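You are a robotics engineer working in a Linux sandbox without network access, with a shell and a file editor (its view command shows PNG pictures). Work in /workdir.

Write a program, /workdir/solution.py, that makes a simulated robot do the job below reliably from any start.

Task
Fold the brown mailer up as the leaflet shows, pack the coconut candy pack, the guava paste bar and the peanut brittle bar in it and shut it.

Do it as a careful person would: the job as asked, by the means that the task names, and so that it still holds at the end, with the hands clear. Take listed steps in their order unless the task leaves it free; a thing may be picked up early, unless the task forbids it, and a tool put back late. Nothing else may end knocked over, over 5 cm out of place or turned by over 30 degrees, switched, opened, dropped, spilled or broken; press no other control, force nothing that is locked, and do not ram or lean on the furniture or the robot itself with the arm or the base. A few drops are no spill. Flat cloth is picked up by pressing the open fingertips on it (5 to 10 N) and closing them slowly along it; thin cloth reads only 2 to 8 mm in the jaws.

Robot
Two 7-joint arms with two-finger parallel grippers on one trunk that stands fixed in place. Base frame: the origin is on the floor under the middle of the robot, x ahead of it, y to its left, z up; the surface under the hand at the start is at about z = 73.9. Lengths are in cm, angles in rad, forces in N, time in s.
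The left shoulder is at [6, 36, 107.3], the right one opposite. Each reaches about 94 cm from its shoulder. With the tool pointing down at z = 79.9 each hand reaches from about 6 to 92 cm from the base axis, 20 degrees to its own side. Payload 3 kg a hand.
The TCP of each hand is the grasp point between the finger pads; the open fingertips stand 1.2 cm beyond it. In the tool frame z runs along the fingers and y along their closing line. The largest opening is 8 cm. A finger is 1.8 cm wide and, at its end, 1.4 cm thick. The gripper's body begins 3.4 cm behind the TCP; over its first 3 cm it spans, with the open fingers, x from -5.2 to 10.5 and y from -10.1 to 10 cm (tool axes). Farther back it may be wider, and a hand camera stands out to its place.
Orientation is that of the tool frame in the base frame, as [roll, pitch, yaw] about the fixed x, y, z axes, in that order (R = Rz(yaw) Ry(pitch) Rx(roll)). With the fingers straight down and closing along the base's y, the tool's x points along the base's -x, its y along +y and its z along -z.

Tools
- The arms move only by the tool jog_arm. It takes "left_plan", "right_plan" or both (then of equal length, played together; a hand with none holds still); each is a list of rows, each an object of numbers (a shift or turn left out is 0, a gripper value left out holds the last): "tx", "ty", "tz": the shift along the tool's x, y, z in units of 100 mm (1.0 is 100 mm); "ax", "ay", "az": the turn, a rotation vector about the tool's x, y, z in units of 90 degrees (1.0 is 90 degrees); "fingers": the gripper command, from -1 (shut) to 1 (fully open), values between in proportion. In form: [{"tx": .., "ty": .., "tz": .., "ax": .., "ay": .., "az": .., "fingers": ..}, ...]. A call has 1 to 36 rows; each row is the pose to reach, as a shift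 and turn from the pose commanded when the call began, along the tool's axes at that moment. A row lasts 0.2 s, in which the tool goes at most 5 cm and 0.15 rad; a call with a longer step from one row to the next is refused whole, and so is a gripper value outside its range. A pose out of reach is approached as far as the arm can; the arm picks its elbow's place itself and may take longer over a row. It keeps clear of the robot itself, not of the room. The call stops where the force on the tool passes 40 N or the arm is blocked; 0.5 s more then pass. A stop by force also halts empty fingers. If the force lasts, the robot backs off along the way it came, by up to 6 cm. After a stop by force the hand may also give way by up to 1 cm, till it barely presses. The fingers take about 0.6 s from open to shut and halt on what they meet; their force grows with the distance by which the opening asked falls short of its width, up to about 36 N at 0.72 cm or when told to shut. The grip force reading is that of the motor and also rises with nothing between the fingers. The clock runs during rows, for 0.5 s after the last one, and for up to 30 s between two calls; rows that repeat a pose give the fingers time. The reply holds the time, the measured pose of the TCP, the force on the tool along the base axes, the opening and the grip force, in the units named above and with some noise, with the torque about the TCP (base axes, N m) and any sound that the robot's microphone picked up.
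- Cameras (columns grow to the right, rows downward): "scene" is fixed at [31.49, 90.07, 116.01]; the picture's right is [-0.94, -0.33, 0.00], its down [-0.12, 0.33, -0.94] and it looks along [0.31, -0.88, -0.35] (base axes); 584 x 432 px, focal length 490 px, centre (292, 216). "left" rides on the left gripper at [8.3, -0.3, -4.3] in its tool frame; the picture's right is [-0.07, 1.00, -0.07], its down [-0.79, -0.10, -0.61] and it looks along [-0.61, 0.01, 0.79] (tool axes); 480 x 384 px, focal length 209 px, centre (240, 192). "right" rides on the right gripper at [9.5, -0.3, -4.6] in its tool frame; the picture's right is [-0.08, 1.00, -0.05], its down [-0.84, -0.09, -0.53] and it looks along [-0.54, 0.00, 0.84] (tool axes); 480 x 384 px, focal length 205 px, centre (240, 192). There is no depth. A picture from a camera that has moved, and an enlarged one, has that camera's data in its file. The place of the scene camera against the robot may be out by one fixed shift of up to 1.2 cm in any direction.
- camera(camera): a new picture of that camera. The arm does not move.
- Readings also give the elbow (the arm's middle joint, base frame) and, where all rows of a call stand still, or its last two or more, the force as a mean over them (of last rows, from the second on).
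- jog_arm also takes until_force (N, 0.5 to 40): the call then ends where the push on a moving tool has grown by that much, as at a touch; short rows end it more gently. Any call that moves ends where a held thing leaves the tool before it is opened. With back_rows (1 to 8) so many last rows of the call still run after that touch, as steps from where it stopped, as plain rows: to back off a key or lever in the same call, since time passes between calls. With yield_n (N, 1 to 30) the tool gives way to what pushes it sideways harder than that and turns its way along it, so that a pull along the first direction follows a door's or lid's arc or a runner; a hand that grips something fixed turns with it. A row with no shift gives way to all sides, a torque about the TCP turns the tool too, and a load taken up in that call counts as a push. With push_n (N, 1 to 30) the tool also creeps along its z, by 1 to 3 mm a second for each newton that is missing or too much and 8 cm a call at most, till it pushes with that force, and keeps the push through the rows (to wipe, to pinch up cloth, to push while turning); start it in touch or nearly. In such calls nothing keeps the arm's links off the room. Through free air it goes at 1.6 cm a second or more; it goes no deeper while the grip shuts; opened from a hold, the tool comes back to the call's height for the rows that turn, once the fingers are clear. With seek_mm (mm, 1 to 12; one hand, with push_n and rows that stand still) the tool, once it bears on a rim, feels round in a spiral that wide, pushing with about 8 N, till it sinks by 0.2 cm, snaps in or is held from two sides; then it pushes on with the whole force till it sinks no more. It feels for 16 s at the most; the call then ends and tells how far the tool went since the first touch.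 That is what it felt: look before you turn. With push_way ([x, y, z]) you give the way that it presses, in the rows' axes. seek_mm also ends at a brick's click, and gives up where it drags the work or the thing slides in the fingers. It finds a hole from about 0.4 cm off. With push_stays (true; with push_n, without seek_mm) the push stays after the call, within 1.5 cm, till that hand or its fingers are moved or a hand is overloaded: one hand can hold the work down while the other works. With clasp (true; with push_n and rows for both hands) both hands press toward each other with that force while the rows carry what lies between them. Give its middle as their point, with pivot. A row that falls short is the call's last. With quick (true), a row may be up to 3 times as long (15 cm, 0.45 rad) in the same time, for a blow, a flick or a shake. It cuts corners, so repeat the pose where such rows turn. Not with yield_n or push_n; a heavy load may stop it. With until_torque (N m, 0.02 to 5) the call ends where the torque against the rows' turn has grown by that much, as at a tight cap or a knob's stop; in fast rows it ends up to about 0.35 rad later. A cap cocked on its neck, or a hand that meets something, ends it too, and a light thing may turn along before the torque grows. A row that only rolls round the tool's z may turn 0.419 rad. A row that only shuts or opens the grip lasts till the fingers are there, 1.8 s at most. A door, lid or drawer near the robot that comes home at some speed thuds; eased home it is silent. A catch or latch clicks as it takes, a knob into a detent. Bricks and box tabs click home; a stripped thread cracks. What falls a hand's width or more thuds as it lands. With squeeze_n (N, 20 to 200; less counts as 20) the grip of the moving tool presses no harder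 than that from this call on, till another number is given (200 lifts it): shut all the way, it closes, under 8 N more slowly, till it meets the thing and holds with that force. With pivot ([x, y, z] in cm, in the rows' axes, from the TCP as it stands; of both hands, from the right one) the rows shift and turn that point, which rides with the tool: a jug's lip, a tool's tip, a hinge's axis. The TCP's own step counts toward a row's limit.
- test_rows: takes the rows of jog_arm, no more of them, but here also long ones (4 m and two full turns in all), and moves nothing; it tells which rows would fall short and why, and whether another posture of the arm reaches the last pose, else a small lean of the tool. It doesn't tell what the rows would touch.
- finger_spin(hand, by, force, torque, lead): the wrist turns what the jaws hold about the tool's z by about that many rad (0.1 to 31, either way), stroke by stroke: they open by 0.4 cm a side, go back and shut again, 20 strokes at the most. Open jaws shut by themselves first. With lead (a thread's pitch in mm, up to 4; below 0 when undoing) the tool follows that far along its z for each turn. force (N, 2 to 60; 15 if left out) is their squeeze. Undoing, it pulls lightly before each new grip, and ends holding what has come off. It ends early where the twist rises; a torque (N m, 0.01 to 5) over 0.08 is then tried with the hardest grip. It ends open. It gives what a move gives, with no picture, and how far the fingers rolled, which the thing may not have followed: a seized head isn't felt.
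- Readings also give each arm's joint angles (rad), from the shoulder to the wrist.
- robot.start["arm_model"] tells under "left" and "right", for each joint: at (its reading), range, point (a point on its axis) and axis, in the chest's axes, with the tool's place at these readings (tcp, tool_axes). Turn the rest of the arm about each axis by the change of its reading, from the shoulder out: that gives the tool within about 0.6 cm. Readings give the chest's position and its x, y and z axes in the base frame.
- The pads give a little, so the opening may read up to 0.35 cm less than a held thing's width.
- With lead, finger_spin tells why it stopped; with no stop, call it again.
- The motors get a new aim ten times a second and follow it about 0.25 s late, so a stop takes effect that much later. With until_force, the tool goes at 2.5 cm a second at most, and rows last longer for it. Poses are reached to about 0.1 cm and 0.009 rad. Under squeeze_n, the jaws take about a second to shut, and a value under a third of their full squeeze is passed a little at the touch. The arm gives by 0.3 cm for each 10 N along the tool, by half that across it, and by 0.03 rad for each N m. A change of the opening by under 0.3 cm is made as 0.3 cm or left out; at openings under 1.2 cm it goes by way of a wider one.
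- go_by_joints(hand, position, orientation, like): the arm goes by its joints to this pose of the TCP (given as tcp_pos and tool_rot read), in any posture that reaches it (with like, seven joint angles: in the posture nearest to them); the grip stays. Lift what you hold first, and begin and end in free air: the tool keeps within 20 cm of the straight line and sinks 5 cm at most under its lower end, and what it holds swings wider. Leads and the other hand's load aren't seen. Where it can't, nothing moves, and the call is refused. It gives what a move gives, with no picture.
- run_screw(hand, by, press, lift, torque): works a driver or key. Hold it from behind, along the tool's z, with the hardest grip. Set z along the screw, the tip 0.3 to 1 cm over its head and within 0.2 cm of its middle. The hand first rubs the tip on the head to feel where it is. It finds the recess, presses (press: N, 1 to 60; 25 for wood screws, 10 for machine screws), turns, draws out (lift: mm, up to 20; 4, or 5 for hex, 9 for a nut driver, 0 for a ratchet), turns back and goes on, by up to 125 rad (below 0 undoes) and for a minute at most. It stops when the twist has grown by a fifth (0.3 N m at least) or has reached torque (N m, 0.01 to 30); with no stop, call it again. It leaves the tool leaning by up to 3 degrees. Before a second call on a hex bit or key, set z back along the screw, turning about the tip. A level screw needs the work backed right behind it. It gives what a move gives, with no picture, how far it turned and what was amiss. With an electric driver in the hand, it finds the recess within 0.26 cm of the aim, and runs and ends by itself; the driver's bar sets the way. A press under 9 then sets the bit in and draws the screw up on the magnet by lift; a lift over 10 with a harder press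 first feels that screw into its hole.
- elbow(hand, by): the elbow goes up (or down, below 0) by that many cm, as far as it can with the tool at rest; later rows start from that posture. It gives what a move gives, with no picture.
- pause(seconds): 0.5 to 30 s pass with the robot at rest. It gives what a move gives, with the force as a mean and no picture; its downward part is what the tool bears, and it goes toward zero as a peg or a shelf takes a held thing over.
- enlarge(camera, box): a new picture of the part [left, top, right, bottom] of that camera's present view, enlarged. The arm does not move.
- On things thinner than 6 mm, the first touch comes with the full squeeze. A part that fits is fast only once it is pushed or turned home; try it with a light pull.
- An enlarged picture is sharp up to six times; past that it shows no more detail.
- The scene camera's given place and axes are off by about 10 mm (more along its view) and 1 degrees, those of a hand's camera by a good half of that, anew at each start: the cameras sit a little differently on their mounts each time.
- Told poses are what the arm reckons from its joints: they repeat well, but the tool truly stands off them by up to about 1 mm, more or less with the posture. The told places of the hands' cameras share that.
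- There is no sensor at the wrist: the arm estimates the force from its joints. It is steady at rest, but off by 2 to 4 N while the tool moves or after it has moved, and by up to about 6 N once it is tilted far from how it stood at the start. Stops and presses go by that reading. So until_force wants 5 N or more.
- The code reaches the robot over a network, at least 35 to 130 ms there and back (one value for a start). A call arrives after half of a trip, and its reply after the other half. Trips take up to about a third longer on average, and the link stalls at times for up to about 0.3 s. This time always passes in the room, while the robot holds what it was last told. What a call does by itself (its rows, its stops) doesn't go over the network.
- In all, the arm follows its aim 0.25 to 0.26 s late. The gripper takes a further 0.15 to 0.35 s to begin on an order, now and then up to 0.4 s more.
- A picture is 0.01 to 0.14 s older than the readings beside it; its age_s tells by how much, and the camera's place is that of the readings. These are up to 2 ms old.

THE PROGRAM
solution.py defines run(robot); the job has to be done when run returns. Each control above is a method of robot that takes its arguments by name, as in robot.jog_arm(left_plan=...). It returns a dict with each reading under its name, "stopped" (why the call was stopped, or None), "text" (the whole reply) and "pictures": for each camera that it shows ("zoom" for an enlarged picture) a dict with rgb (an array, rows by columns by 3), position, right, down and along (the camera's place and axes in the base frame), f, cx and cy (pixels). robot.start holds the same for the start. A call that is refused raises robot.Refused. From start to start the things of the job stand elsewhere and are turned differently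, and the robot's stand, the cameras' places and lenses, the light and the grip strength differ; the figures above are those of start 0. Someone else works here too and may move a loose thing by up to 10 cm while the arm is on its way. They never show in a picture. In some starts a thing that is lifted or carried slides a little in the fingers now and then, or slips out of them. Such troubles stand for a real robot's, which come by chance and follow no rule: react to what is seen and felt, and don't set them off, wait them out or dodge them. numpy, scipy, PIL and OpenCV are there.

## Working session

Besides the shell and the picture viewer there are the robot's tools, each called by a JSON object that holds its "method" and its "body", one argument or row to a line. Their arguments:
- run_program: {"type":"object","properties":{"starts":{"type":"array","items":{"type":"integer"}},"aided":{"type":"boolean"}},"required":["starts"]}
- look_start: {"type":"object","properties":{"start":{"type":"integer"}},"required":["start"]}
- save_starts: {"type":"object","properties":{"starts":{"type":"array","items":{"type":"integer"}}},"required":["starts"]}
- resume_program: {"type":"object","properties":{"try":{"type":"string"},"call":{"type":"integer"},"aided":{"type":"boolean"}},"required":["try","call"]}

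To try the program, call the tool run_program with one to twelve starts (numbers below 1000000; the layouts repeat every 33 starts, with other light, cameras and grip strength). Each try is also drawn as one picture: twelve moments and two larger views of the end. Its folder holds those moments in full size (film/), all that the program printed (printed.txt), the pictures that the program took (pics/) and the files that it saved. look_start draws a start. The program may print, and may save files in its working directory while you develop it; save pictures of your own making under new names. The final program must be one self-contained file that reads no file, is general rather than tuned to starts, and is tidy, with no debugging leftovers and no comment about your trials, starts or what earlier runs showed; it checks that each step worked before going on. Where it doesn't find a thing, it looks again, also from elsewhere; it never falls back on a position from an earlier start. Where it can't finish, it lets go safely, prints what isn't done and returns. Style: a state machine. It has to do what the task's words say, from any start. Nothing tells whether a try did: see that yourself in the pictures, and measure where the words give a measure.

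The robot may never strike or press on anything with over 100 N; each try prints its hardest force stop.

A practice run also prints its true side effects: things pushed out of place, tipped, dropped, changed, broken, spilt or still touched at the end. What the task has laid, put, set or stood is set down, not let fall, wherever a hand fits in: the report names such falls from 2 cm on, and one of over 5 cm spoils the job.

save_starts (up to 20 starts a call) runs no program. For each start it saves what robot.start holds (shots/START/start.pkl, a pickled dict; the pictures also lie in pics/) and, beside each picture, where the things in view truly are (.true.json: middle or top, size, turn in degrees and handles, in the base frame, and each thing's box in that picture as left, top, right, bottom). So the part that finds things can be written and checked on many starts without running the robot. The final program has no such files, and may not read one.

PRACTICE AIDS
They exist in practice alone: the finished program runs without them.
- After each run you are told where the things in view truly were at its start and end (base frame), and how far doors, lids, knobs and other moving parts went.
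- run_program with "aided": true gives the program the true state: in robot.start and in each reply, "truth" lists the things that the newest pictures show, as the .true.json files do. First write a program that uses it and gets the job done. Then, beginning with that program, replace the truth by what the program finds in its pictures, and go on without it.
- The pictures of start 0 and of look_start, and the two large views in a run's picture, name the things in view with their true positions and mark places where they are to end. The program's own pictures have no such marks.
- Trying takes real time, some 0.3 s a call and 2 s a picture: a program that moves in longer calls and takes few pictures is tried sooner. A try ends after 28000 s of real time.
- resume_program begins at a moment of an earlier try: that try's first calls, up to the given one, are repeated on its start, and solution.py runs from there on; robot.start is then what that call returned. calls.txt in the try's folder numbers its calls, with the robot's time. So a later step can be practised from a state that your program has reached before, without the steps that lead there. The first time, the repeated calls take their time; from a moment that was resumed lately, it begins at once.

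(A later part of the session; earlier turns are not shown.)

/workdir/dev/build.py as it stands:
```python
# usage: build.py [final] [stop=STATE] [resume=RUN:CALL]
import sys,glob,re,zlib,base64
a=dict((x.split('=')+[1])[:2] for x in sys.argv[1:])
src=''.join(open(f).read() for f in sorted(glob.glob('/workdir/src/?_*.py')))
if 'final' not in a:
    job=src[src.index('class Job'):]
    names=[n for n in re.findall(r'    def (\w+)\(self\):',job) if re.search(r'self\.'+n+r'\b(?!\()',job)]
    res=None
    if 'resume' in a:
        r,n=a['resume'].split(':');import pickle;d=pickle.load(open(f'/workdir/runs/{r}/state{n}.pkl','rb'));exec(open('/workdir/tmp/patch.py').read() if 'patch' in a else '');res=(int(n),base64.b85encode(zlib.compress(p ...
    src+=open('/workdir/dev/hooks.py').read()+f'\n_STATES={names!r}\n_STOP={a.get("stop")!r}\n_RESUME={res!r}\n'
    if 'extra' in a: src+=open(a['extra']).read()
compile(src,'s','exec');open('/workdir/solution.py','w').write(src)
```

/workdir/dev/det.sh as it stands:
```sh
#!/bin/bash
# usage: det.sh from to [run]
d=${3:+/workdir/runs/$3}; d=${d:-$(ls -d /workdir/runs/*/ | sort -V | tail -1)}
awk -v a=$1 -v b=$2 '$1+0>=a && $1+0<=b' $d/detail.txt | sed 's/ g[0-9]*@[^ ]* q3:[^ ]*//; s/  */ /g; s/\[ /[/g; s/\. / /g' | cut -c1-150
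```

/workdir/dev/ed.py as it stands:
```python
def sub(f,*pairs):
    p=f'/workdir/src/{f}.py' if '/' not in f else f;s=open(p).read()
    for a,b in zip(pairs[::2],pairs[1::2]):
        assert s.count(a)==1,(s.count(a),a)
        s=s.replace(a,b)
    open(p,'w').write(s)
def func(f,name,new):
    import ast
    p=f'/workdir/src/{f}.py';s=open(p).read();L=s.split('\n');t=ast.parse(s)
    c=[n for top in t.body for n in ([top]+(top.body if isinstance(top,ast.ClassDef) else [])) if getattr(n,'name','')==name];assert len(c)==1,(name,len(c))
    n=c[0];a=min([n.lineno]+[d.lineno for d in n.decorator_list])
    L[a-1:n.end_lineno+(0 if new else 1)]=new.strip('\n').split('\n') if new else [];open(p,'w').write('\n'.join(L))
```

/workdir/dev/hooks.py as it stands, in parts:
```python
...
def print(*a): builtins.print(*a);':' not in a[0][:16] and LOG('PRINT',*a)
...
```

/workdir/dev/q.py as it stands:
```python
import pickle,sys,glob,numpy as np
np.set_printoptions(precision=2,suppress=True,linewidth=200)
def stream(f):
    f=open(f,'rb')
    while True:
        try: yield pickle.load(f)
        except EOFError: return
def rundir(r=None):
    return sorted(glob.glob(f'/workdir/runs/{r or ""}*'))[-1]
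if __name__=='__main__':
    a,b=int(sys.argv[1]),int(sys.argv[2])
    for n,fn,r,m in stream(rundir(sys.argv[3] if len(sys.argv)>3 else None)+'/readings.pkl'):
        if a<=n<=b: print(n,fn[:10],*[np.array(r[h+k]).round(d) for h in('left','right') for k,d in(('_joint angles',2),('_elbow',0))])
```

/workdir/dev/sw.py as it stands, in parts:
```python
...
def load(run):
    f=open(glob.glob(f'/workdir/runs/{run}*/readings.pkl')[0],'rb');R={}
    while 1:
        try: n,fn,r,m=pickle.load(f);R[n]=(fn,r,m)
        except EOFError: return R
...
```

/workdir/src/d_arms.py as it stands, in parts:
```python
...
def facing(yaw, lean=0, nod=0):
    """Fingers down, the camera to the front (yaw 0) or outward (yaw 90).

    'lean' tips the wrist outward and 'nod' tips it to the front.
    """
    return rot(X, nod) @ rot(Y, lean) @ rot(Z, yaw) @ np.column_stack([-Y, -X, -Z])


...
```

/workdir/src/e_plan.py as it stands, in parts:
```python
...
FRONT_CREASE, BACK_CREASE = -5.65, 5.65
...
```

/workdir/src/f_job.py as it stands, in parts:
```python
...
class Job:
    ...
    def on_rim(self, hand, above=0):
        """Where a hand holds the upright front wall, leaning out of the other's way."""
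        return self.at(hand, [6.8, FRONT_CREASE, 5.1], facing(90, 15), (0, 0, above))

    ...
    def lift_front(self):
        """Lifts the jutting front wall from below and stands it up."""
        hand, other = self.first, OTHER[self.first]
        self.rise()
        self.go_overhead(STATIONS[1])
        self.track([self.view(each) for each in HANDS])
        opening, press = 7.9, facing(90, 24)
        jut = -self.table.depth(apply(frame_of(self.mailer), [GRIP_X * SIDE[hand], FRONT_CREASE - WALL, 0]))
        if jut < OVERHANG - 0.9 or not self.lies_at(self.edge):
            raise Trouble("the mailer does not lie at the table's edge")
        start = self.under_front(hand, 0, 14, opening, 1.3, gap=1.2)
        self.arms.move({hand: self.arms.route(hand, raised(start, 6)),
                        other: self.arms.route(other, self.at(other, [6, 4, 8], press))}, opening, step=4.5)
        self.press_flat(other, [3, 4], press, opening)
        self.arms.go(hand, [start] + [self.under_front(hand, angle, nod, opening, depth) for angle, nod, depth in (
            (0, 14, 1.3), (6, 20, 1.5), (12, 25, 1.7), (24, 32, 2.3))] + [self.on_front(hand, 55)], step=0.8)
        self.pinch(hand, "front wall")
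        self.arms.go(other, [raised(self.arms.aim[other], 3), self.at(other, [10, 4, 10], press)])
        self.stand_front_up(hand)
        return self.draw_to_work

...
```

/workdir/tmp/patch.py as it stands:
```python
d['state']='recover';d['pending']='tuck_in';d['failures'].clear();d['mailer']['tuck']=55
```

```bash
cd /workdir && bash dev/brief.sh 1; grep -A7 -m1 "press_flat" $(ls -d runs/*/ | sort -V | tail -1)/detail.txt | cut -c1-170
```

```text
== /workdir/runs/111_start86/
park_sweet#46 
BARE 52 0.955
 plan_slide#68 slide_blank#72 lift_front#80 draw_to_work#91 fold_back#96 (b60|BW60) crease_back#104 (b100 f46|LBE-38 lid3 RBE-38) take_front#118{press_flat:21,crease_back:32,let_go:21,look:17} fold_ears#134 (b92 lfe-0 lbe-37) (b91 lfe90 lbe88|BW92 LFE88 lid2) fold_ears#150 (b90 rfe-0 rbe-35|LBE89) (b89 rfe88 rbe88|RFE87) fold_wall#171 
   ! 180 roll_wall {'right hand out of reach, approached as far as the arm can': 'row 10 (row 10: the arm would meet the other arm; short by 0.6 cm and 0.0 rad)'}
   ! 181 roll_wall {'right hand out of reach, approached as far as the arm can': 'row 1 (row 1: the arm would meet the other arm; short by 0.3 cm and 0.0 rad)'}
   ! 182 roll_wall {'right hand out of reach, approached as far as the arm can': 'row 1 (row 1: the arm would meet the other arm; short by 0.3 cm and 0.0 rad)'}
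   ! 183 roll_wall {'right hand out of reach, approached as far as the arm can': 'row 1 (row 1: the arm would meet the other arm; short by 0.3 cm and 0.0 rad)'}
   TROUBLE 183 fold_wall>roll_wall>go>move right hand out of reach, approached as far as the arm can: row 1 (row 1: the arm would meet the other arm; short by 0.3 cm and 0.0 rad) BW=84 RBE=89 RFE=90 RIW=34 ROW=89 RWT=92
 recover#183 fold_wall#189 (b83 rw51|RIW16 RWT53) click (b88 rw90|BW88 RFE90) fold_wall#206 (b88 lw1|RIW90 RWT90) click (b89 lw90|FW90 LFE90) tip_lid_back#234 (l-46|LIW90 LWT90) pack_sweet#244 (l-46|LOW90 lid-48 TF60) (l-50|lid-50) pack_sweet#265 (l-51) (l-52) pack_sweet#284 (l-53) (l-53) take_front#303 fold_wing#306 (l-49 lw-0) 
   ! 313 fold_wing {'left hand out of reach, approached as far as the arm can': 'row 15 (row 15: the arm would meet the other arm; short by 0.4 cm and 0.07 rad)'}
   fit#327l 113 0.94 [-0.07 -0.04 -0.0 -0.3] -> [-0.29 -0.03 -0.0 -0.2] lid=-49 l wing=96 | BW=90 LLW=98
 fold_wing#327 (l-51 rw5) (l-49 rw94|RLW96) lower_lid#352 (l-49) (l-50) (l27|lid25) tuck_in#370 
   fit#387l 134 0.94 [-0.15 0.05 -0.0 -0.1] -> [-0.09 0.27 -0.0 -0.5] lid=92 tuck=86 | lid=90 TF=90
 get_clear#387 
PRINT The mailer is packed and shut.
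work [ 40 -18 -82] [ 36.67 -18.01 -82.  ] left
 END#390 t826 real1338
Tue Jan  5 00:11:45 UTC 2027
86 press_flat lF[ 1 -1  1] R[2.1 4.  0.6]F[ 0 -6 22]w8.0 g18@4.4/2.9 q3:0.2,0.3  [-0.06 0.04 -0.0 -0.1]
87 lift_front L[-7.8 -8.3  3.8]F[ 1 -1 -1]w8.0 rF[ 1 -1 18] g22@4.7/2.9 q3:0.0,0.3 FW=19 [0.04 0.39 -0.0 -1.2]
88 pinch L[-7.7 -8.4  4. ]F[ 2 -3 -1]w1.36 rF[ 1 -1 18] g22@4.8/2.9 q3:0.0,0.3 FW=46 [0.03 0.42 -0.0 -1.3]
89 pinch L[-7.7 -8.2  4. ]F[2 0 4]w0.31 rF[ 1  0 18] g22@4.8/2.9 q3:0.0,0.3 FW=52 [0.03 0.42 -0.0 -1.3]
90 lift_front lF[2 1 3] R[9.9 3.9 9.9]F[-1 -2  0]w8.0 g27@3.9/0.0 q3:0.0,0.2  [0.02 0.41 -0.0 -1.1]
91 stand_front_up L[-7.7 -5.6  5.2]F[ 0 -3  3]w0.28 rF[-1 -2  0] g22@3.9/2.9 q3:0.4,0.2 FW=89 [-0.19 0.08 -0.0 -0.5]
draw_to_work #91 t147 FW=89 [-0.19 0.08 -0.0 -0.5] {'press_flat': 22, 'lift_front': 19, 'pinch': 18}
92 draw_to L[-7.1 -2.   5.2]F[ 1 -2  4]w0.28 R[10.5  7.6 10. ]F[ 0 -3  0]w8.0 g22@3.9/2.9 q3:0.4,0.1  [0.33 3.62 -0.0 -0.1]
```

```bash
cd /workdir && awk '$1>=176 && $1<=200' runs/111_start86/detail.txt | sed 's/  */ /g' | cut -c1-150; python3 dev/q.py 178 184 111; python3 dev/q.py 193 196 111; awk '$1>=311 && $1<=316' runs/111_start86/detail.txt | sed 's/  */ /g'| cut -c1-150; python3 dev/q.py 312 315 111; python3 - <<'EOF'
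import json,glob,pickle
L=pickle.load(open('/workdir/dev/layouts.pkl','rb'));o=[]
for s in range(33):
    for f in glob.glob(f'/workdir/shots/{s}/pics/*.true.json'):
        d=json.load(open(f));d=d['things'] if 'things' in d else d
        t=[t for t in d if t['name']=='brown mailer']
        if t: o.append(f"{s}:{t[0]['centre'][2]}/{L[s]['e'][1]:.0f}");break
print(*o)
EOF
```

```text
176 raise_wall lF[-1 -3 2] R[ 6.5 -0.9 8.6]F[ 3 -1 4]w0.0 g17@4.9/4.9 q3:0.4,1.9 RBE=90 RFE=90 RIW=11 ROW=90 RWT=70 [-0.06 0.14 -0.0 0.7 t1]
177 raise_wall lF[ 0 -2 1] R[ 6.5 -0.9 8.6]F[1 0 3]w1.98 g17@4.9/4.9 q3:0.4,1.8 RWT=73 [-0.01 0.06 -0.0 0.3 t1]
178 raise_wall lF[ 0 -2 2] R[ 7.5 -1. 8.7]F[ 0 -2 3]w4.0 g17@4.9/4.9 q3:0.4,1.8 RIW=9 [0.02 0.06 -0.0 0.4 t1]
179 raise_wall lF[ 0 -2 2] R[ 8.3 -0.9 8.6]F[-1 -2 2]w5.61 g18@4.9/4.9 q3:0.4,1.8 ROW=88 RWT=76 [0.02 0.06 -0.0 0.4 t1]
180 roll_wall lF[-1 -2 2] R[ 7.4 -0.9 4.4]F[ 2 -3 5]w5.61 g17@4.9/4.9 q3:0.4,2.8 RIW=36 ROW=90 RWT=91 [0.03 0.03 -0.0 0.2]
181 roll_wall lF[ 0 -2 2] R[ 7.4 -1. 4.4]F[ 2 -3 4]w5.61 g17@4.9/4.9 q3:0.4,2.8 [0.03 0.03 -0.0 0.2]
182 roll_wall lF[ 0 -2 2] R[ 7.4 -1. 4.4]F[ 2 -3 4]w5.61 g17@4.9/4.9 q3:0.4,2.8 [0.05 0.03 -0.0 0.1]
183 roll_wall lF[-1 -2 2] R[ 7.4 -1. 4.4]F[ 2 -3 4]w5.61 g17@4.9/4.9 q3:0.4,2.8 RIW=34 RWT=92 [0.05 0.03 -0.0 0.1]
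184 let_go lF[ 0 -2 3] R[ 7.4 -1. 4.4]F[ 2 -3 4]w7.13 g17@4.9/4.9 q3:0.4,2.8 RIW=30 [0.05 0.03 -0.0 0.1 t1]
185 withdraw lF[-1 -2 1] R[ 7.5 -1. 20.8]F[ 1 -2 0]w7.1 g20@4.2/4.9 q3:0.4,2.4 RIW=16 [0.05 0.03 -0.0 0.3 t1]
186 recover lF[-1 -1 2] R[ 7.4 -1. 39.6]F[ 2 0 -1]w7.1 g30@3.9/4.9 q3:0.4,2.6 RBE=89 RFE=87 [0.04 0.04 -0.0 0.3 t1]
187 recover lF[-2 -2 3] rF[ 1 -2 2] g33@3.9/4.9 q3:0.4,-0.0 [0.02 0.05 -0.0 0.3 t1]
188 recover lF[-1 -1 3] R[28. -3. 23.9]F[0 0 1]w7.1 g41@4.3/4.9 q3:0.4,-0.6 [0.02 0.05 -0.0 0.3 t1]
189 lower_base L[-6.7 -5.6 5.2]F[-2 -1 3]w0.28 rF[0 0 0] g41@4.3/4.9 q3:0.4,-0.6 [0.04 0.04 -0.0 0.3 t1]
190 look lF[-1 -1 4] R[18. -3. 21.]F[ 2 -2 0]w8.0 g30@4.3/4.9 q3:0.4,-0.4 RWT=53 [0.03 0.05 -0.0 0.4 t1]
192 bring_wall_back lF[-2 -1 2] R[12.5 -0.7 6.6]F[ 2 -2 2]w6.6 g28@4.9/4.9 q3:0.4,-0.6 RIW=22 ROW=50 RWT=77 [-0.29 -0.01 -0.0 -0.0]
193 bring_wall_back lF[-1 -1 2] R[ 7. -0.9 7.4]F[ 1 -1 2]w6.63 g19@4.9/4.9 q3:0.4,-0.5 RFE=89 RIW=21 ROW=86 RWT=72 [-0.29 -0.04 -0.0 -0.3 t1]
194 roll_wall lF[0 0 1] R[ 7.4 -1. 3.8]F[ 2 -2 2]w6.6 g17@4.9/4.8 q3:0.4,-0.3 BW=88 RIW=54 RWT=78 [-0.23 -0.04 -0.0 -0.3 t1]
195 roll_wall lF[-1 0 1] R[ 7.9 -0.9 3.7]F[ 1 -1 0]w3.84 g17@4.9/4.8 q3:0.4,-0.4 RIW=59 ROW=90 RWT=88 [-0.29 -0.04 -0.0 -0.3]
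196 roll_wall lF[-1 -1 2] R[ 8.5 -0.9 3.7]F[ 0 -2 0]w2.7 g18@4.9/4.8 q3:0.4,-0.4 RIW=62 RWT=96 [-0.23 -0.04 -0.0 -0.3 t1]
197 roll_wall lF[2 0 1] R[ 8.9 -0.9 3.9]F[-4 -3 1]w2.14 g18@4.9/4.8 q3:0.4,-0.4 RIW=71 RWT=93 [-0.12 -0.04 0.1 -0.1 t1]
198 roll_wall lF[1 0 0] R[ 8.8 -0.9 4.1]F[-1 -2 3]w1.86 g18@4.9/4.8 q3:0.4,-0.4 RIW=85 RWT=82 [-0.12 0.02 0.2 -0.1 t1]
199 roll_wall lF[0 0 1] R[ 8.9 -0.9 4. ]F[ 1 -2 2]w1.83 g18@4.9/4.8 q3:0.4,-0.4 [-0.12 0.02 0.2 -0.1 t1]
200 roll_wall lF[ 3 -1 2] R[ 9.3 -1. 3.8]F[-1 -2 0]w0.93 g19@4.9/4.8 q3:0.4,-0.2 RIW=99 RWT=81 [-0.19 -0.05 -0.0 -0.3]
178 raise_wall [ 0.54  0.54  0.39  2.32 -0.56  0.11 -0.03] [ 24.  21. 130.] [-1.38 -0.14  1.81  2.84  0.48  0.3  -0.16] [ 13. -28. 138.]
179 raise_wall [ 0.54  0.54  0.39  2.32 -0.56  0.11 -0.03] [ 24.  21. 130.] [-1.41 -0.14  1.81  2.85  0.48  0.3  -0.18] [ 13. -28. 138.]
180 roll_wall [ 0.54  0.54  0.39  2.32 -0.56  0.1  -0.03] [ 24.  22. 130.] [-2.34 -0.22  2.78  2.81  0.55  0.15 -0.21] [ 18. -28. 136.]
181 roll_wall [ 0.54  0.54  0.39  2.32 -0.56  0.1  -0.03] [ 24.  22. 130.] [-2.34 -0.22  2.78  2.81  0.55  0.15 -0.21] [ 18. -28. 136.]
182 roll_wall [ 0.54  0.54  0.39  2.32 -0.56  0.11 -0.03] [ 24.  22. 130.] [-2.34 -0.22  2.78  2.81  0.55  0.15 -0.21] [ 18. -28. 136.]
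183 roll_wall [ 0.54  0.54  0.39  2.32 -0.56  0.11 -0.03] [ 24.  22. 130.] [-2.34 -0.22  2.78  2.81  0.55  0.15 -0.21] [ 18. -28. 136.]
184 let_go [ 0.54  0.54  0.39  2.32 -0.56  0.11 -0.03] [ 24.  22. 130.] [-2.34 -0.22  2.78  2.81  0.55  0.15 -0.21] [ 18. -28. 136.]
193 bring_wall [ 0.54  0.54  0.39  2.32 -0.56  0.11 -0.03] [ 24.  22. 130.] [ 0.8   0.11 -0.49  2.75  0.82  0.46 -0.58] [ 16. -31. 138.]
194 roll_wall [ 0.54  0.54  0.39  2.32 -0.56  0.11 -0.03] [ 24.  21. 130.] [ 0.7   0.24 -0.26  2.8   0.61  0.12 -0.28] [ 19. -28. 136.]
195 roll_wall [ 0.54  0.54  0.39  2.32 -0.56  0.11 -0.03] [ 24.  22. 131.] [ 0.84  0.26 -0.41  2.8   0.48  0.13 -0.16] [ 19. -27. 136.]
196 roll_wall [ 0.54  0.54  0.39  2.32 -0.56  0.11 -0.03] [ 24.  22. 131.] [ 0.82  0.26 -0.4   2.81  0.48  0.13 -0.18] [ 19. -27. 136.]
311 pinch L[-13.3 10.4 11.7]F[-1 -2 0]w1.27 rF[ 1 -2 1] g35@4.9/4.9 q3:-0.4,0.9 [-0.07 0.01 -0.0 -0.3]
312 pinch L[-13.3 10.4 11.6]F[-1 -2 0]w0.28 rF[ 1 -3 1] g35@4.9/4.9 q3:-0.4,0.9 [-0.07 -0.01 -0.0 -0.3]
313 fold_wing L[-7.9 7.4 15.1]F[ 0 -1 -3]w0.28 rF[ 0 -2 -1] g21@4.4/3.3 q3:-0.3,0.9 LLW=101 lid=-49 [-0.10 -0.03 -0.0 -0.1]
314 fold_wing L[-7.5 7.4 15.1]F[ 0 -2 -3]w0.28 rF[ 1 -1 0] g20@4.3/3.4 q3:0.0,0.9 LLW=105 [-0.09 0.01 -0.0 -0.3]
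315 fold_wing lF[ 0 -2 -1] rF[-1 -1 0] g20@4.3/3.4 q3:0.0,0.9 [-0.09 0.01 -0.0 -0.3]
316 fold_wing L[-11. 7.8 14.8]F[ 1 -3 -1]w0.28 rF[ 1 -2 2] g28@4.9/4.8 q3:0.6,0.9 LLW=61 [-0.02 0.02 -0.0 -0.5]
312 pinch [ 0.82  0.6  -0.39  2.08  1.59  1.37 -1.66] [ 25.  21. 129.] [-0.54  0.18  0.95  2.91  1.1   0.12 -2.38] [ 18. -36. 138.]
313 fold_wing [ 1.17  0.46 -0.3   1.93 -0.04  0.86  1.16] [ 16.  18. 132.] [-0.55  0.17  0.95  2.91  1.1   0.12 -2.39] [ 18. -36. 138.]
314 fold_wing [ 0.87  0.47  0.03  1.87 -0.25  0.96  1.34] [ 20.  19. 132.] [-0.55  0.18  0.95  2.91  1.1   0.12 -2.39] [ 18. -36. 138.]
315 fold_wing [ 0.87  0.47  0.03  1.87 -0.25  0.96  1.34] [ 20.  19. 132.] [-0.55  0.18  0.95  2.91  1.1   0.12 -2.39] [ 18. -36. 138.]
0:74.0/32 1:73.9/34 2:74.1/31 3:74.8/37 4:73.7/26 5:75.1/30 6:74.3/23 7:73.5/35 8:74.4/29 9:73.6/40 10:75.1/28 11:74.2/27 12:73.8/34 13:73.8/34 14:73.4/31 15:74.6/32 16:73.4/24 17:74.4/38 18:74.6/21 19:74.6/41 20:73.3/28 21:74.5/36 22:74.2/31 23:73.3/27 24:74.5/29 25:74.9/29 26:74.5/29 27:73.2/40 28:73.7/31 29:75.0/24 30:75.0/29 31:74.8/36 32:74.6/28
```

```bash
cd /workdir && cat > tmp/e.py <<'EOF'
import sys;sys.path.insert(0,'dev')
from ed import *
sub('f_job','(0, 14, 1.3), (6, 20, 1.5), (12, 25, 1.7), (24, 32, 2.3))]','(0, 14, 1.3), (6, 21, 1.7), (12, 26, 1.95), (24, 33, 2.5))]',
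'[6.8, FRONT_CREASE, 5.1], facing(90, 15)','[6.7, FRONT_CREASE, 5.1], facing(90, 21)')
EOF
python3 tmp/e.py; python3 dev/build.py
```

```text
(no output)
```

{"method": "run_program", "body": {
  "starts": [79,82,75],
  "aided": true
}}

```text
start 79: the program ran to its end; ended at 813 s after 364 calls; force stops 1, the hardest at 40 N; side effects: none; picture: runs/112_start79/film.png
truly, at the start (base frame, cm): brown mailer middle [43.6, -31.7, 73.8], turned -80.0 degrees; coconut candy pack middle [30.4, -51.4, 74.5]; brown mailer inside top [44.0, -31.6, 74.0], turned -80.0 degrees; guava paste bar middle [63.1, -52.4, 74.6], turned -115.0 degrees; peanut brittle bar middle [51.4, 21.4, 74.5], turned 25.0 degrees; brown mailer left inner wall middle [39.7, -10.3, 73.8], turned to 0.0 degrees (shut 90.0, open 0.0); brown mailer left wall top middle [40.5, -14.2, 73.8], turned to 0.0 degrees (shut 90.0, open 0.0); brown mailer left back ear middle [50.6, -18.2, 73.8], turned to 0.0 degrees (shut 90.0, open 0.0); brown mailer left outer wall middle [41.2, -18.3, 73.8], turned to -0.0 degrees (shut 90.0, open 0.0); brown mailer left lid wing middle [59.8, -17.0, 73.8], turned to 0.0 degrees (shut 90.0, open 0.0); brown mailer right front ear middle [36.6, -45.1, 73.8], turned to -0.0 degrees (shut 90.0, open 0.0); brown mailer right wall top middle [46.7, -49.1, 73.8], turned to 0.0 degrees (shut 90.0, open 0.0); brown mailer right outer wall middle [46.0, -45.0, 73.8], turned to -0.0 degrees (shut 90.0, open 0.0); brown mailer right inner wall middle [47.4, -53.0, 73.8], turned to 0.0 degrees (shut 90.0, open 0.0); brown mailer left front ear middle [32.3, -21.5, 73.8], turned to -0.0 degrees (shut 90.0, open 0.0); brown mailer back wall middle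 [52.9, -30.0, 73.8], turned to -0.0 degrees (shut 90.0, open 0.0)
truly, at the end (base frame, cm): brown mailer right wall top middle [41.6, -23.2, 81.3], turned to 89.2 degrees (shut 90.0, open 0.0); brown mailer right lid wing middle [41.7, -22.1, 78.3], turned to 96.2 degrees (shut 90.0, open 0.0); brown mailer lid middle [41.0, -13.7, 81.1], turned to 91.4 degrees (shut 90.0, open 0.0); brown mailer right outer wall middle [41.6, -23.6, 77.6], turned to 89.6 degrees (shut 90.0, open 0.0); brown mailer right inner wall middle [41.6, -22.9, 77.6], turned to 90.3 degrees (shut 90.0, open 0.0); brown mailer back wall middle [46.5, -13.4, 77.6], turned to 91.0 degrees (shut 90.0, open 0.0); brown mailer front wall middle [35.3, -14.1, 77.5], turned to 89.4 degrees (shut 90.0, open 0.0); brown mailer tuck flap middle [35.6, -14.1, 77.4], turned to 88.2 degrees (shut 90.0, open 0.0); brown mailer left wall top middle [40.3, -4.2, 81.3], turned to 89.0 degrees (shut 90.0, open 0.0); brown mailer left lid wing middle [40.6, -5.4, 78.3], turned to 97.2 degrees (shut 90.0, open 0.0); brown mailer left inner wall middle [40.3, -4.6, 77.6], turned to 90.4 degrees (shut 90.0, open 0.0); brown mailer left outer wall middle [40.3, -3.9, 77.6], turned to 89.6 degrees (shut 90.0, open 0.0)
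truly, parts that move: brown mailer left inner wall turns from 90 (shut) to 0 (open) degrees: 0 at the start, 0 to 109.8 on the way, 90.4 at the end; brown mailer left wall top turns from 90 (shut) to 0 (open) degrees: 0 at the start, 0 to 99.4 on the way, 89 at the end; brown mailer left back ear turns from 90 (shut) to 0 (open) degrees: 0 at the start, -76 to 155 on the way, 89.5 at the end; brown mailer left outer wall turns from 90 (shut) to 0 (open) degrees: -0 at the start, -1.9 to 90.3 on the way, 89.6 at the end; brown mailer left lid wing turns from 90 (shut) to 0 (open) degrees: 0 at the start, 0 to 165.4 on the way, 97.2 at the end; brown mailer right front ear turns from 90 (shut) to 0 (open) degrees: -0 at the start, -0 to 150.1 on the way, 89.5 at the end; brown mailer right wall top turns from 90 (shut) to 0 (open) degrees: 0 at the start, -0.2 to 94.5 on the way, 89.2 at the end; brown mailer right outer wall turns from 90 (shut) to 0 (open) degrees: -0 at the start, -1.6 to 90.4 on the way, 89.6 at the end
The mailer is packed and shut.

start 82: the program ran to its end; ended at 813 s after 378 calls; force stops 0; side effects: none; picture: runs/112_start82/film.png
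truly, at the start (base frame, cm): brown mailer middle [39.9, -0.6, 73.4], turned -60.0 degrees; coconut candy pack middle [73.7, -25.8, 74.1]; brown mailer inside top [40.3, -0.4, 73.5], turned -60.0 degrees; guava paste bar middle [56.8, -39.5, 74.1], turned 118.0 degrees; peanut brittle bar middle [33.5, 26.7, 74.1], turned 0.0 degrees; brown mailer right inner wall middle [50.8, -19.4, 73.4], turned to 0.0 degrees (shut 90.0, open 0.0); brown mailer right wall top middle [48.8, -15.9, 73.4], turned to 0.0 degrees (shut 90.0, open 0.0); brown mailer right outer wall middle [46.7, -12.4, 73.4], turned to -0.0 degrees (shut 90.0, open 0.0); brown mailer right front ear middle [37.9, -15.7, 73.4], turned to -0.0 degrees (shut 90.0, open 0.0); brown mailer lid middle [56.1, 8.7, 73.4], turned to -0.0 degrees (shut 90.0, open 0.0); brown mailer tuck flap middle [63.8, 13.1, 73.4], turned to -0.0 degrees (shut 90.0, open 0.0); brown mailer right back ear middle [54.0, -6.4, 73.4], turned to 0.0 degrees (shut 90.0, open 0.0); brown mailer left lid wing middle [50.3, 18.6, 73.4], turned to 0.0 degrees (shut 90.0, open 0.0); brown mailer back wall middle [48.1, 4.1, 73.4], turned to -0.0 degrees (shut 90.0, open 0.0); brown mailer right lid wing middle [61.8, -1.3, 73.4], turned to 0.0 degrees (shut 90.0, open 0.0); brown mailer left back ear middle [41.9, 14.4, 73.4], turned to 0.0 degrees (shut 90.0, open 0.0)
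truly, at the end (base frame, cm): brown mailer right wall top middle [37.0, -15.3, 80.9], turned to 88.5 degrees (shut 90.0, open 0.0); brown mailer left wall top middle [37.3, 3.7, 80.9], turned to 89.6 degrees (shut 90.0, open 0.0); brown mailer right outer wall middle [37.0, -15.6, 77.2], turned to 89.6 degrees (shut 90.0, open 0.0); brown mailer left lid wing middle [37.5, 2.6, 78.0], turned to 96.7 degrees (shut 90.0, open 0.0); brown mailer right inner wall middle [37.0, -14.9, 77.2], turned to 90.9 degrees (shut 90.0, open 0.0); brown mailer left outer wall middle [37.3, 4.1, 77.2], turned to 89.6 degrees (shut 90.0, open 0.0); brown mailer left inner wall middle [37.3, 3.3, 77.2], turned to 89.9 degrees (shut 90.0, open 0.0); brown mailer lid middle [37.2, -5.8, 80.7], turned to 90.7 degrees (shut 90.0, open 0.0); brown mailer tuck flap middle [31.8, -5.7, 77.2], turned to 89.0 degrees (shut 90.0, open 0.0); brown mailer front wall middle [31.5, -5.7, 77.1], turned to 89.3 degrees (shut 90.0, open 0.0); brown mailer back wall middle [42.7, -5.9, 77.2], turned to 91.0 degrees (shut 90.0, open 0.0)
truly, parts that move: brown mailer right inner wall turns from 90 (shut) to 0 (open) degrees: 0 at the start, 0 to 110.4 on the way, 90.9 at the end; brown mailer right wall top turns from 90 (shut) to 0 (open) degrees: 0 at the start, -0.2 to 90.2 on the way, 88.5 at the end; brown mailer right outer wall turns from 90 (shut) to 0 (open) degrees: -0 at the start, -0.3 to 90.4 on the way, 89.6 at the end; brown mailer right front ear turns from 90 (shut) to 0 (open) degrees: -0 at the start, -0 to 150.5 on the way, 89.5 at the end; brown mailer lid turns from 90 (shut) to 0 (open) degrees: -0 at the start, -85.6 to 90.7 on the way, 90.7 at the end; brown mailer tuck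 flap turns from 90 (shut) to 0 (open) degrees: -0 at the start, -0.1 to 114.1 on the way, 89 at the end; brown mailer right back ear turns from 90 (shut) to 0 (open) degrees: 0 at the start, -69.9 to 153.1 on the way, 89.5 at the end; brown mailer left lid wing turns from 90 (shut) to 0 (open) degrees: 0 at the start, 0 to 165.2 on the way, 96.7 at the end
fold_ears: the left front ear stands at 76 degrees
fold_wing: right hand out of reach, approached as far as the arm can: row 1 (row 1: joint 5, 6 at its end (1 is at the shoulder); short by 2.2 cm and 0.087 rad)
The mailer is packed and shut.

start 75: the program ran to its end; ended at 893 s after 425 calls; force stops 0; side effects: none; picture: runs/112_start75/film.png
truly, at the start (base frame, cm): brown mailer middle [47.3, 15.2, 73.6], turned -77.0 degrees; coconut candy pack middle [71.6, -2.4, 74.3]; brown mailer inside top [47.7, 15.3, 73.8], turned -77.0 degrees; guava paste bar middle [57.0, 50.7, 74.3], turned -60.0 degrees; peanut brittle bar middle [53.6, -30.6, 74.3], turned 18.0 degrees; brown mailer left inner wall middle [42.3, 36.4, 73.6], turned to 0.0 degrees (shut 90.0, open 0.0); brown mailer left wall top middle [43.2, 32.5, 73.6], turned to 0.0 degrees (shut 90.0, open 0.0); brown mailer left back ear middle [53.5, 29.1, 73.6], turned to 0.0 degrees (shut 90.0, open 0.0); brown mailer left outer wall middle [44.1, 28.5, 73.6], turned to -0.0 degrees (shut 90.0, open 0.0); brown mailer right inner wall middle [52.3, -5.9, 73.6], turned to 0.0 degrees (shut 90.0, open 0.0); brown mailer left lid wing middle [62.7, 30.7, 73.6], turned to 0.0 degrees (shut 90.0, open 0.0); brown mailer right wall top middle [51.4, -2.0, 73.6], turned to 0.0 degrees (shut 90.0, open 0.0); brown mailer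 left front ear middle [35.5, 24.8, 73.6], turned to -0.0 degrees (shut 90.0, open 0.0); brown mailer right outer wall middle [50.4, 2.0, 73.6], turned to -0.0 degrees (shut 90.0, open 0.0); brown mailer right back ear middle [59.1, 5.7, 73.6], turned to 0.0 degrees (shut 90.0, open 0.0); brown mailer back wall middle [56.4, 17.4, 73.6], turned to -0.0 degrees (shut 90.0, open 0.0)
truly, at the end (base frame, cm): brown mailer right wall top middle [46.9, -11.5, 81.1], turned to 89.5 degrees (shut 90.0, open 0.0); brown mailer left wall top middle [46.9, 7.6, 81.1], turned to 87.2 degrees (shut 90.0, open 0.0); brown mailer right lid wing middle [47.1, -10.4, 78.2], turned to 96.3 degrees (shut 90.0, open 0.0); brown mailer right outer wall middle [46.9, -11.8, 77.4], turned to 89.6 degrees (shut 90.0, open 0.0); brown mailer right inner wall middle [46.9, -11.1, 77.4], turned to 90.0 degrees (shut 90.0, open 0.0); brown mailer left outer wall middle [46.9, 7.9, 77.4], turned to 89.6 degrees (shut 90.0, open 0.0); brown mailer left lid wing middle [47.0, 6.5, 78.2], turned to 95.7 degrees (shut 90.0, open 0.0); brown mailer lid middle [46.9, -2.0, 81.0], turned to 90.6 degrees (shut 90.0, open 0.0)
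truly, parts that move: brown mailer left inner wall turns from 90 (shut) to 0 (open) degrees: 0 at the start, 0 to 110.9 on the way, 92.3 at the end; brown mailer left wall top turns from 90 (shut) to 0 (open) degrees: 0 at the start, -0.1 to 92.4 on the way, 87.2 at the end; brown mailer left back ear turns from 90 (shut) to 0 (open) degrees: 0 at the start, -73.6 to 153.7 on the way, 89.5 at the end; brown mailer left outer wall turns from 90 (shut) to 0 (open) degrees: -0 at the start, -0.4 to 90.3 on the way, 89.6 at the end; brown mailer right inner wall turns from 90 (shut) to 0 (open) degrees: 0 at the start, 0 to 100.4 on the way, 90 at the end; brown mailer left lid wing turns from 90 (shut) to 0 (open) degrees: 0 at the start, 0 to 163.2 on the way, 95.7 at the end; brown mailer right wall top turns from 90 (shut) to 0 (open) degrees: 0 at the start, 0 to 99.5 on the way, 89.5 at the end; brown mailer left front ear turns from 90 (shut) to 0 (open) degrees: -0 at the start, -0.8 to 148.3 on the way, 89.5 at the end
fold_back: the front wall has slipped out of the fingers
take_front: the left hand has missed the front wall
The mailer is packed and shut.
```

```bash
cd /workdir && bash dev/brief.sh 3
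```

```text
== /workdir/runs/112_start75/
survey#0 feel_table#10 plan_slide#26 park_sweet#30 plan_slide#43 park_sweet#47 plan_slide#60 slide_blank#64 lift_front#72 draw_to_work#83 fold_back#88 
   ! 90 fold_back {'stopped': 'stopped in row 14 (left hand): the held thing left the tool; the commanded pose is now the measured one'}
   TROUBLE 90 fold_back the front wall has slipped out of the fingers BW=86 FW=82
 recover#90 take_front#97 
   fit#99l 112 0.53 [0.59 1.85 3.4 -3.1 t37] -> [0.01 1.11 3.4 0.2 t37] back=-0 front=86 lid=-0 |
   TROUBLE 102 take_front>pinch_rim>pinch the left hand has missed the front wall BW=34 FW=47
 recover#102 take_front#106 
   fit#108l 37 0.19 [5.86 5.37 -0.1 2.8] -> [6.23 4.70 -0.1 0.8] back=75 front=87 lid=5 |
 fold_back#126 (b33) (b63|BW61 RLW6) crease_back#137 (b101 f44|LBE-39 lid3 RBE-39) take_front#151{press_flat:14,crease_back:33} fold_ears#167 (b92 rfe2 rbe-37) (b88 rfe86 rbe86|BW89 lid1 RFE86) fold_ears#183 (b86 lfe0 lbe-40|RBE89) (b86 lfe80 lbe90|LFE86) fold_wall#204 click (b85 lw89|BW88 LFE90) fold_wall#226 (b88 rw-1|LBE90 LIW91 LOW90 LWT88) 
   ! 244 roll_wall {'stopped': 'stopped in row 1 (right hand): the held thing left the tool; the commanded pose is now the measured one'}
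 click (b88 rw90|RFE90) tip_lid_back#255 (l-49|BW90 RIW90 RWT90) pack_sweet#265 (l-48|lid-49 ROW90 TF60) 
BARE 285 0.093
 (l-44|lid-51) pack_sweet#296 (l-52) (l-52) pack_sweet#315 (l-45) (l-46) take_front#334 (l-51) fold_wing#340 (l-48 rw7) (l-49 rw100|RLW97) fold_wing#360 (l-48 lw3|FW90) (l-48 lw94|LLW96) lower_lid#385 (l-49) (l-49|lid-49) (l23|lid22) tuck_in#403 (l92 t86|lid91 TF89) get_clear#420 
PRINT The mailer is packed and shut.
work [ 47  -2 -90] [ 47.31  -2.77 -86.  ] right
 END#425 t893 real1484
== /workdir/runs/112_start79/
survey#0 feel_table#10 plan_slide#24 park_sweet#28 
   ! 36 pick {'stopped': 'stopped in row 4 (right hand): the held thing left the tool; the commanded pose is now the measured one'}
 plan_slide#42 slide_blank#46 lift_front#54 
   ! 65 pinch {'stopped': 'stopped in row 1 (right hand): the force on the tool passed its limit at 40 N (the readings are from after the stop); the commanded pose is now the measured one'}
 draw_to_work#69 fold_back#74 (b61|BW61) crease_back#82 (b100 f44|LBE-40 lid2 RBE-40) take_front#96{crease_back:33,press_flat:19,let_go:20,look:19} fold_ears#112 (b92 lfe-0 lbe-39) (b90 lfe88 lbe90|BW91 LFE87 lid-0) fold_ears#128 (b89 rfe-0 rbe-41|LBE91) 
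   ! 136 fold_front_ear {'right hand out of reach, approached as far as the arm can': 'row 18 (row 18: the arm would meet the other arm; short by 0.6 cm and 0.0 rad)'}
 (b89 rfe88 rbe90|RFE87 RLW1) fold_wall#150 click (b87 rw91|BW88 RFE90) fold_wall#173{roll_wall:23,seat_wall:33} (b87 lw-1|RBE90 RIW90 ROW90 RWT89) click (b88 lw90|LWT89) tip_lid_back#203 (l-48|BW90 FW90 LFE90 LIW90) pack_sweet#213 (l-49|lid-49 TF60) 
   ! 221 pick {'right hand out of reach, approached as far as the arm can': "row 4 (row 4: the arm would meet the robot's body; short by 2.6 cm and 0.0 rad)"}
   ! 222 pick {'right hand out of reach, approached as far as the arm can': "row 2 (row 2: the arm would meet the robot's body; short by 2.3 cm and 0.0 rad)"}
 (l-53|FW89 lid-51) pack_sweet#236 (l-53) (l-53) pack_sweet#255 (l-52) (l-52) take_front#274 (l-53) fold_wing#279 (l-51 lw1) (l-50 lw94|LLW98) fold_wing#299 (l-53 rw7|FW90) (l-50 rw96) lower_lid#324 (l-50|RLW96) (l-51) (l25|lid23) tuck_in#342 (l91 t90|lid91) get_clear#359 
PRINT The mailer is packed and shut.
work [ 41 -14 -86] [ 40.28 -14.77 -86.  ] left
 END#364 t813 real1500
== /workdir/runs/112_start82/
survey#0 feel_table#10 plan_slide#24 park_sweet#28 plan_slide#41 slide_blank#47 lift_front#55 draw_to_work#66 fold_back#71 (b60|BW60) crease_back#79 (b98 f47|LBE-36 lid2 RBE-36) take_front#93{press_flat:18,crease_back:33,let_go:18,look:19} fold_ears#109 (b90 lfe0 lbe-35|BW91) (b88 lfe76 lbe92|BW89 LFE87 lid-0) 
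   TROUBLE 125 fold_ears>expect the left front ear stands at 76 degrees
 recover#125 fold_ears#131 (b88 lfe86 lbe90) fold_ears#133 (b87 rfe-0 rbe-34) (b88 rfe90 rbe88|RFE88 RLW1) fold_wall#154 click (b87 rw88|RFE90) fold_wall#176 (b87 lw1|RBE90 RIW91 ROW90 RWT89) click (b89 lw90|FW90 LFE90) tip_lid_back#204 (l-49|LIW90 LWT90) pack_sweet#214 (l-46|lid-48 TF60) (l-50|lid-51) pack_sweet#236 (l-50) (l-50) pack_sweet#255 (l-52) (l-52) take_front#274 (l-50) 
   ! 277 pinch_rim {'right hand out of reach, approached as far as the arm can': "row 4 (row 4: the arm would meet the robot's body; short by 0.9 cm and 0.035 rad)"}
   ! 278 pinch_rim {'right hand out of reach, approached as far as the arm can': "row 1 (row 1: the arm would meet the robot's body; short by 1.6 cm and 0.07 rad)"}
 fold_wing#281 (l-51 lw2) (l-51 lw96) fold_wing#301 
   ! 307 look {'right hand out of reach, approached as far as the arm can': 'row 1 (row 1: joint 5, 6 at its end (1 is at the shoulder); short by 2.0 cm and 0.07 rad)'}
   ! 308 look {'right hand out of reach, approached as far as the arm can': 'row 1 (row 1: joint 5, 6 at its end (1 is at the shoulder); short by 2.2 cm and 0.087 rad)'}
   ! 309 look {'right hand out of reach, approached as far as the arm can': 'row 1 (row 1: joint 5, 6 at its end (1 is at the shoulder); short by 2.2 cm and 0.087 rad)'}
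   ! 310 look {'right hand out of reach, approached as far as the arm can': 'row 1 (row 1: joint 5, 6 at its end (1 is at the shoulder); short by 2.2 cm and 0.087 rad)'}
   TROUBLE 310 fold_wing>look>go>move right hand out of reach, approached as far as the arm can: row 1 (row 1: joint 5, 6 at its end (1 is at the shoulder); short by 2.2 cm and 0.087 rad) LLW=97
 recover#310 
   ! 312 withdraw {'right hand out of reach, approached as far as the arm can': 'row 1 (row 1: joint 5, 6 at its end (1 is at the shoulder); short by 0.7 cm and 0.0 rad)'}
   ! 313 withdraw {'right hand out of reach, approached as far as the arm can': 'row 1 (row 1: joint 5, 6 at its end (1 is at the shoulder); short by 0.7 cm and 0.0 rad)'}
   ! 314 withdraw {'right hand out of reach, approached as far as the arm can': 'row 1 (row 1: joint 5, 6 at its end (1 is at the shoulder); short by 0.5 cm and 0.0 rad)'}
   ! 315 withdraw {'right hand out of reach, approached as far as the arm can': 'row 1 (row 1: joint 5, 6 at its end (1 is at the shoulder); short by 0.5 cm and 0.0 rad)'}
   ! 316 recover {'right hand out of reach, approached as far as the arm can': 'row 1 (row 1: joint 5, 6 at its end (1 is at the shoulder); short by 3.8 cm and 0.0 rad)'}
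   ! 317 recover {'right hand out of reach, approached as far as the arm can': 'row 1 (row 1: joint 5, 6 at its end (1 is at the shoulder); short by 3.8 cm and 0.0 rad)'}
   ! 318 recover {'right hand out of reach, approached as far as the arm can': 'row 1 (row 1: joint 5, 6 at its end (1 is at the shoulder); short by 3.7 cm and 0.017 rad)'}
   ! 319 recover {'right hand out of reach, approached as far as the arm can': 'row 1 (row 1: joint 5, 6 at its end (1 is at the shoulder); short by 3.6 cm and 0.017 rad)'}
 fold_wing#322 (l-50 rw4) (l-50 rw97|RLW99) lower_lid#342 (l-50|lid-49 TF57) (l-50) (l24|BW91 lid22 TF59) tuck_in#360 (l92 t87|lid91 TF89) get_clear#377 
PRINT The mailer is packed and shut.
work [ 38  -6 -90] [ 36.61  -6.77 -86.  ] left
 END#378 t813 real1529
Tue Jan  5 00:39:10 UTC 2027
```

```bash
cd /workdir && bash dev/det.sh 88 130 112_start75 | sed 's/coc=.*\]t[0-9]* //' ; grep -E "fit#(99|108|1[012])" runs/112_start75/log.txt | cut -c1-150; cat dev/sh.py | head -30
```

```text
89 fold_back lF[1 1 12] R[6.8 19.4 0.5]F[3 -5 11]w0.0 [0.12 -0.21 -0.1 -0.1]
90 fold_back L[-6.7 12.7 13 ]F[0 0 2]w0.0 rF[2 -2 5] BW=86 [-0.05 5.63 5.6 -1.2 t86]
91 let_go L[-6.7 12.7 13 ]F[-1 0 2]w3.0 rF[2 -2 5] BW=78 FW=89 [-0.11 4.86 5.5 -1.2 t79]
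92 withdraw L[-6.7 12.7 20.7]F[0 -1 -1]w3.0 rF[2 -1 5] BW=37 FW=49 [-0.16 1.50 3.4 -1.1 t38]
93 let_go lF[0 -2 0] R[6.7 19.7 0.9]F[-2 -2 10]w2.93 [0.55 1.63 3.4 -2.7 t37]
94 withdraw lF[-1 -2 0] R[8 20.9 21.4]F[-1 -2 -1]w3.0 [0.58 1.72 3.4 -3.0 t37]
95 recover lF[0 -1 -1] R[8 20.7 39.8]F[1 0 2]w3.0 [0.58 1.72 3.4 -3.0 t37]
96 recover lF[1 -1 0] rF[-1 -1 2] [0.58 1.72 3.4 -3.0 t37]
97 recover L[-28 -3 24.]F[1 0 -1]w3.0 R[28 -3 24.]F[0 -1 3]w3.0 [0.59 1.85 3.4 -3.1 t37]
98 look L[-18 -3 20.9]F[1 -1 0]w7.98 rF[0 -1 3] [0.59 1.85 3.4 -3.1 t37]
100 pinch_rim L[-6.7 -5.6 5.1]F[-1 0 1]w2.96 rF[0 0 2] BW=34 LFE=1 [5.82 5.32 -0.1 2.8]
101 pinch L[-6.7 -5.6 5.1]F[-1 0 1]w1.25 rF[0 0 2] FW=48 [5.82 5.31 -0.1 2.8]
102 pinch L[-6.7 -5.6 5.1]F[-1 0 2]w0.0 rF[0 -1 2] FW=47 LFE=-1 [5.86 5.38 -0.1 2.8]
103 let_go L[-6.7 -5.6 5.1]F[-1 0 2]w3.0 rF[0 0 2] [5.86 5.38 -0.1 2.8]
104 withdraw L[-8.9 -5.6 20.9]F[-1 -1 -1]w3.0 rF[0 -1 2] [5.86 5.38 -0.1 2.8]
105 let_go lF[-1 -1 -1] R[27.6 -2.2 24 ]F[0 -1 2]w4.48 [5.86 5.38 -0.1 2.8]
106 recover L[-28 -3 24.1]F[2 -1 0]w3.0 R[28 -3 24.]F[0 -1 1]w4.48 [5.86 5.38 -0.1 2.8]
107 look L[-18 -3 21.1]F[0 -1 -1]w8.02 rF[0 -1 1] [5.86 5.37 -0.1 2.8]
109 take_front L[-7.6 -9.5 3 ]F[2 0 1]w5.4 rF[0 -1 1] [0.14 -0.00 -0.1 0.1]
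110 take_front L[-7.5 -8.1 3.9]F[1 -1 -1]w5.4 rF[0 -1 1] [0.14 -0.01 -0.1 0.1]
111 pinch L[-7.5 -8.2 3.9]F[1 -1 -1]w1.29 rF[0 -1 1] [0.14 0.09 0.1 -0.0 t2]
112 pinch L[-7.5 -8.2 3.9]F[2 -1 -1]w0.27 rF[0 -1 1] BW=33 FW=53 [0.07 -0.01 0.1 0.1 t2]
113 take_front lF[1 0 1] R[23.9 -4.1 14 ]F[0 -1 1]w3.99 [0.08 -0.00 0.1 0.2 t2]
114 stand_front_up L[-7.5 -5.6 5.2]F[2 -2 2]w0.3 rF[1 -1 1] FW=85 [0.02 0.21 0.4 0.3 t4]
115 set_down L[-7.5 -5.6 4.9]F[1 -1 2]w0.3 rF[0 -1 1] FW=86 [0.04 0.24 0.2 0.3 t3]
116 set_down L[-7.5 -5.6 4.6]F[1 -1 1]w0.3 rF[0 -1 1] FW=88 [0.04 0.24 0.1 0.3 t1]
117 set_down L[-7.5 -5.6 4.4]F[-1 -1 4]w0.3 rF[0 -1 1] FW=89 [0.05 0.24 -0.1 0.3]
118 set_down L[-7.5 -5.5 4.4]F[-2 -2 11]w0.27 rF[0 -1 1] [0.05 0.24 -0.1 0.3]
119 set_down L[-7.5 -5.6 4.4]F[2 0 3]w0.3 rF[0 -1 1] [0.04 0.21 -0.1 0.2]
120 look lF[2 0 4] R[17.9 -3.2 21.1]F[2 -2 0]w8.02 [0.02 0.21 -0.1 0.2]
122 pinch_rim lF[1 0 4] R[6.8 -5.6 5.1]F[1 0 1]w3.0 [-0.04 -0.06 -0.1 -0.1]
123 pinch lF[2 1 2] R[6.7 -5.7 5.1]F[1 0 1]w1.33 [-0.04 -0.06 -0.1 -0.1]
124 pinch lF[1 0 3] R[6.7 -5.6 5.1]F[-1 1 3]w0.3 [-0.13 0.01 -0.1 0.4]
125 let_go L[-7.6 -5.8 4.4]F[1 -1 0]w2.96 rF[0 0 3] [-0.05 0.03 -0.1 0.2]
126 free L[-18.1 -7 15 ]F[2 0 -1]w2.96 rF[1 1 4] [-0.03 0.04 -0.1 0.2]
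127 look L[-18 -2.9 21 ]F[0 -1 -1]w8.02 rF[1 0 5] [-0.03 0.04 -0.1 0.2]
129 fold_back L[-6.8 19.2 2.9]F[-1 -1 0]w0.0 rF[1 0 4] BW=9 [-0.01 -0.01 -0.1 -0.0]
130 fold_back L[-6.8 19.2 0.6]F[0 -4 11]w0.0 rF[2 1 2] BW=-0 [-0.00 -0.07 -0.1 0.1]
   fit#10l 838 0.80 [0.24 -0.27 -0.6 -2.0] -> [0.10 -0.06 -0.4 -0.5] |  
   fit#99l 112 0.53 [0.59 1.85 3.4 -3.1 t37] -> [0.01 1.11 3.4 0.2 t37] back=-0 front=86 lid=-0 |  
   fit#108l 37 0.19 [5.86 5.37 -0.1 2.8] -> [6.23 4.70 -0.1 0.8] back=75 front=87 lid=5 |  
   fit#121r 126 0.75 [0.02 0.19 -0.1 0.2] -> [-0.01 -0.07 -0.1 -0.1] | BW=33 FW=89 
   fit#128l 181 0.90 [-0.03 0.04 -0.1 0.2] -> [0.01 0.01 -0.1 -0.1] back=33 |  
# helpers for looking at shots.pkl
import sys,glob,pickle;sys.path.insert(0,'/workdir/dev')
from q import stream,rundir
exec(''.join(open(f).read() for f in sorted(glob.glob('/workdir/src/?_*.py'))))
h=open('/workdir/dev/hooks.py').read();exec(h[h.index('def _tru'):h.index('def _err')])
from PIL import Image
NM={'front wall':'front','back wall':'back','lid':'lid','tuck flap':'tuck'}
for s in HANDS: NM.update({f'{s} front ear':f'{s} front ear',f'{s} back ear':f'{s} back ear',f'{s} lid wing':f'{s} wing',f'{s} outer wall':f'{s} wall',f'{s} wall top':f'{s} top',f'{s} inner wall':f'{s} inner'})
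def shots(run=None):
    out=[];ang={};tb=Table.__new__(Table);tb.__dict__.update([d for d in (pickle.load(open(f,'rb'))['table'] for f in glob.glob(rundir(run)+'/state*.pkl')) if d][-1])
    for s in stream(rundir(run)+'/shots.pkl'):
        s['view']=View(s['picture'],s['hand'],s['tone']).corrected(s['mount']);s['view'].ignore_floor(tb)
        ang.update({NM[n]:t['now'] for n,t in s['truth'].items() if n in NM})
        s['true']={**s['mailer'],**ang,**(_fitbox(s['truth']) if 'brown mailer' in s['truth'] else {}),'z':s['mailer']['z']};out.append(s)
    return out
def draw(s,*states,k=1.5):
    im=cv2.resize(s['picture']['rgb'],None,fx=k,fy=k,interpolation=cv2.INTER_CUBIC)
    for st,c in zip(states,[(255,255,0),(255,0,255),(0,255,255)]):
        for fr,slab in mailer_shape(st):
            cv2.polylines(im,[np.round(((s['view'].pixels(apply(fr,at_height(slab.corners,.15)))+.5)*k-.5)*8).astype(np.int32)],True,c,1,cv2.LINE_AA,3)
    cv2.putText(im,f"{s['n']} {s['hand']}",(5,20),0,.7,(255,255,255),2);return im
def sheet(ims,cols=2,f='/workdir/tmp/a.png'):
    ims=ims+[0*ims[0]]*(-len(ims)%cols);Image.fromarray(np.vstack([np.hstack(ims[i:i+cols]) for i in range(0,len(ims),cols)])).save(f)
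if __name__=='__main__':
    ns=[int(x) for x in sys.argv[2:]];sheet([draw(s,s['true']) for s in shots(sys.argv[1]) if s['n'] in ns])

ab=_ab;fitbox=_fitbox
```

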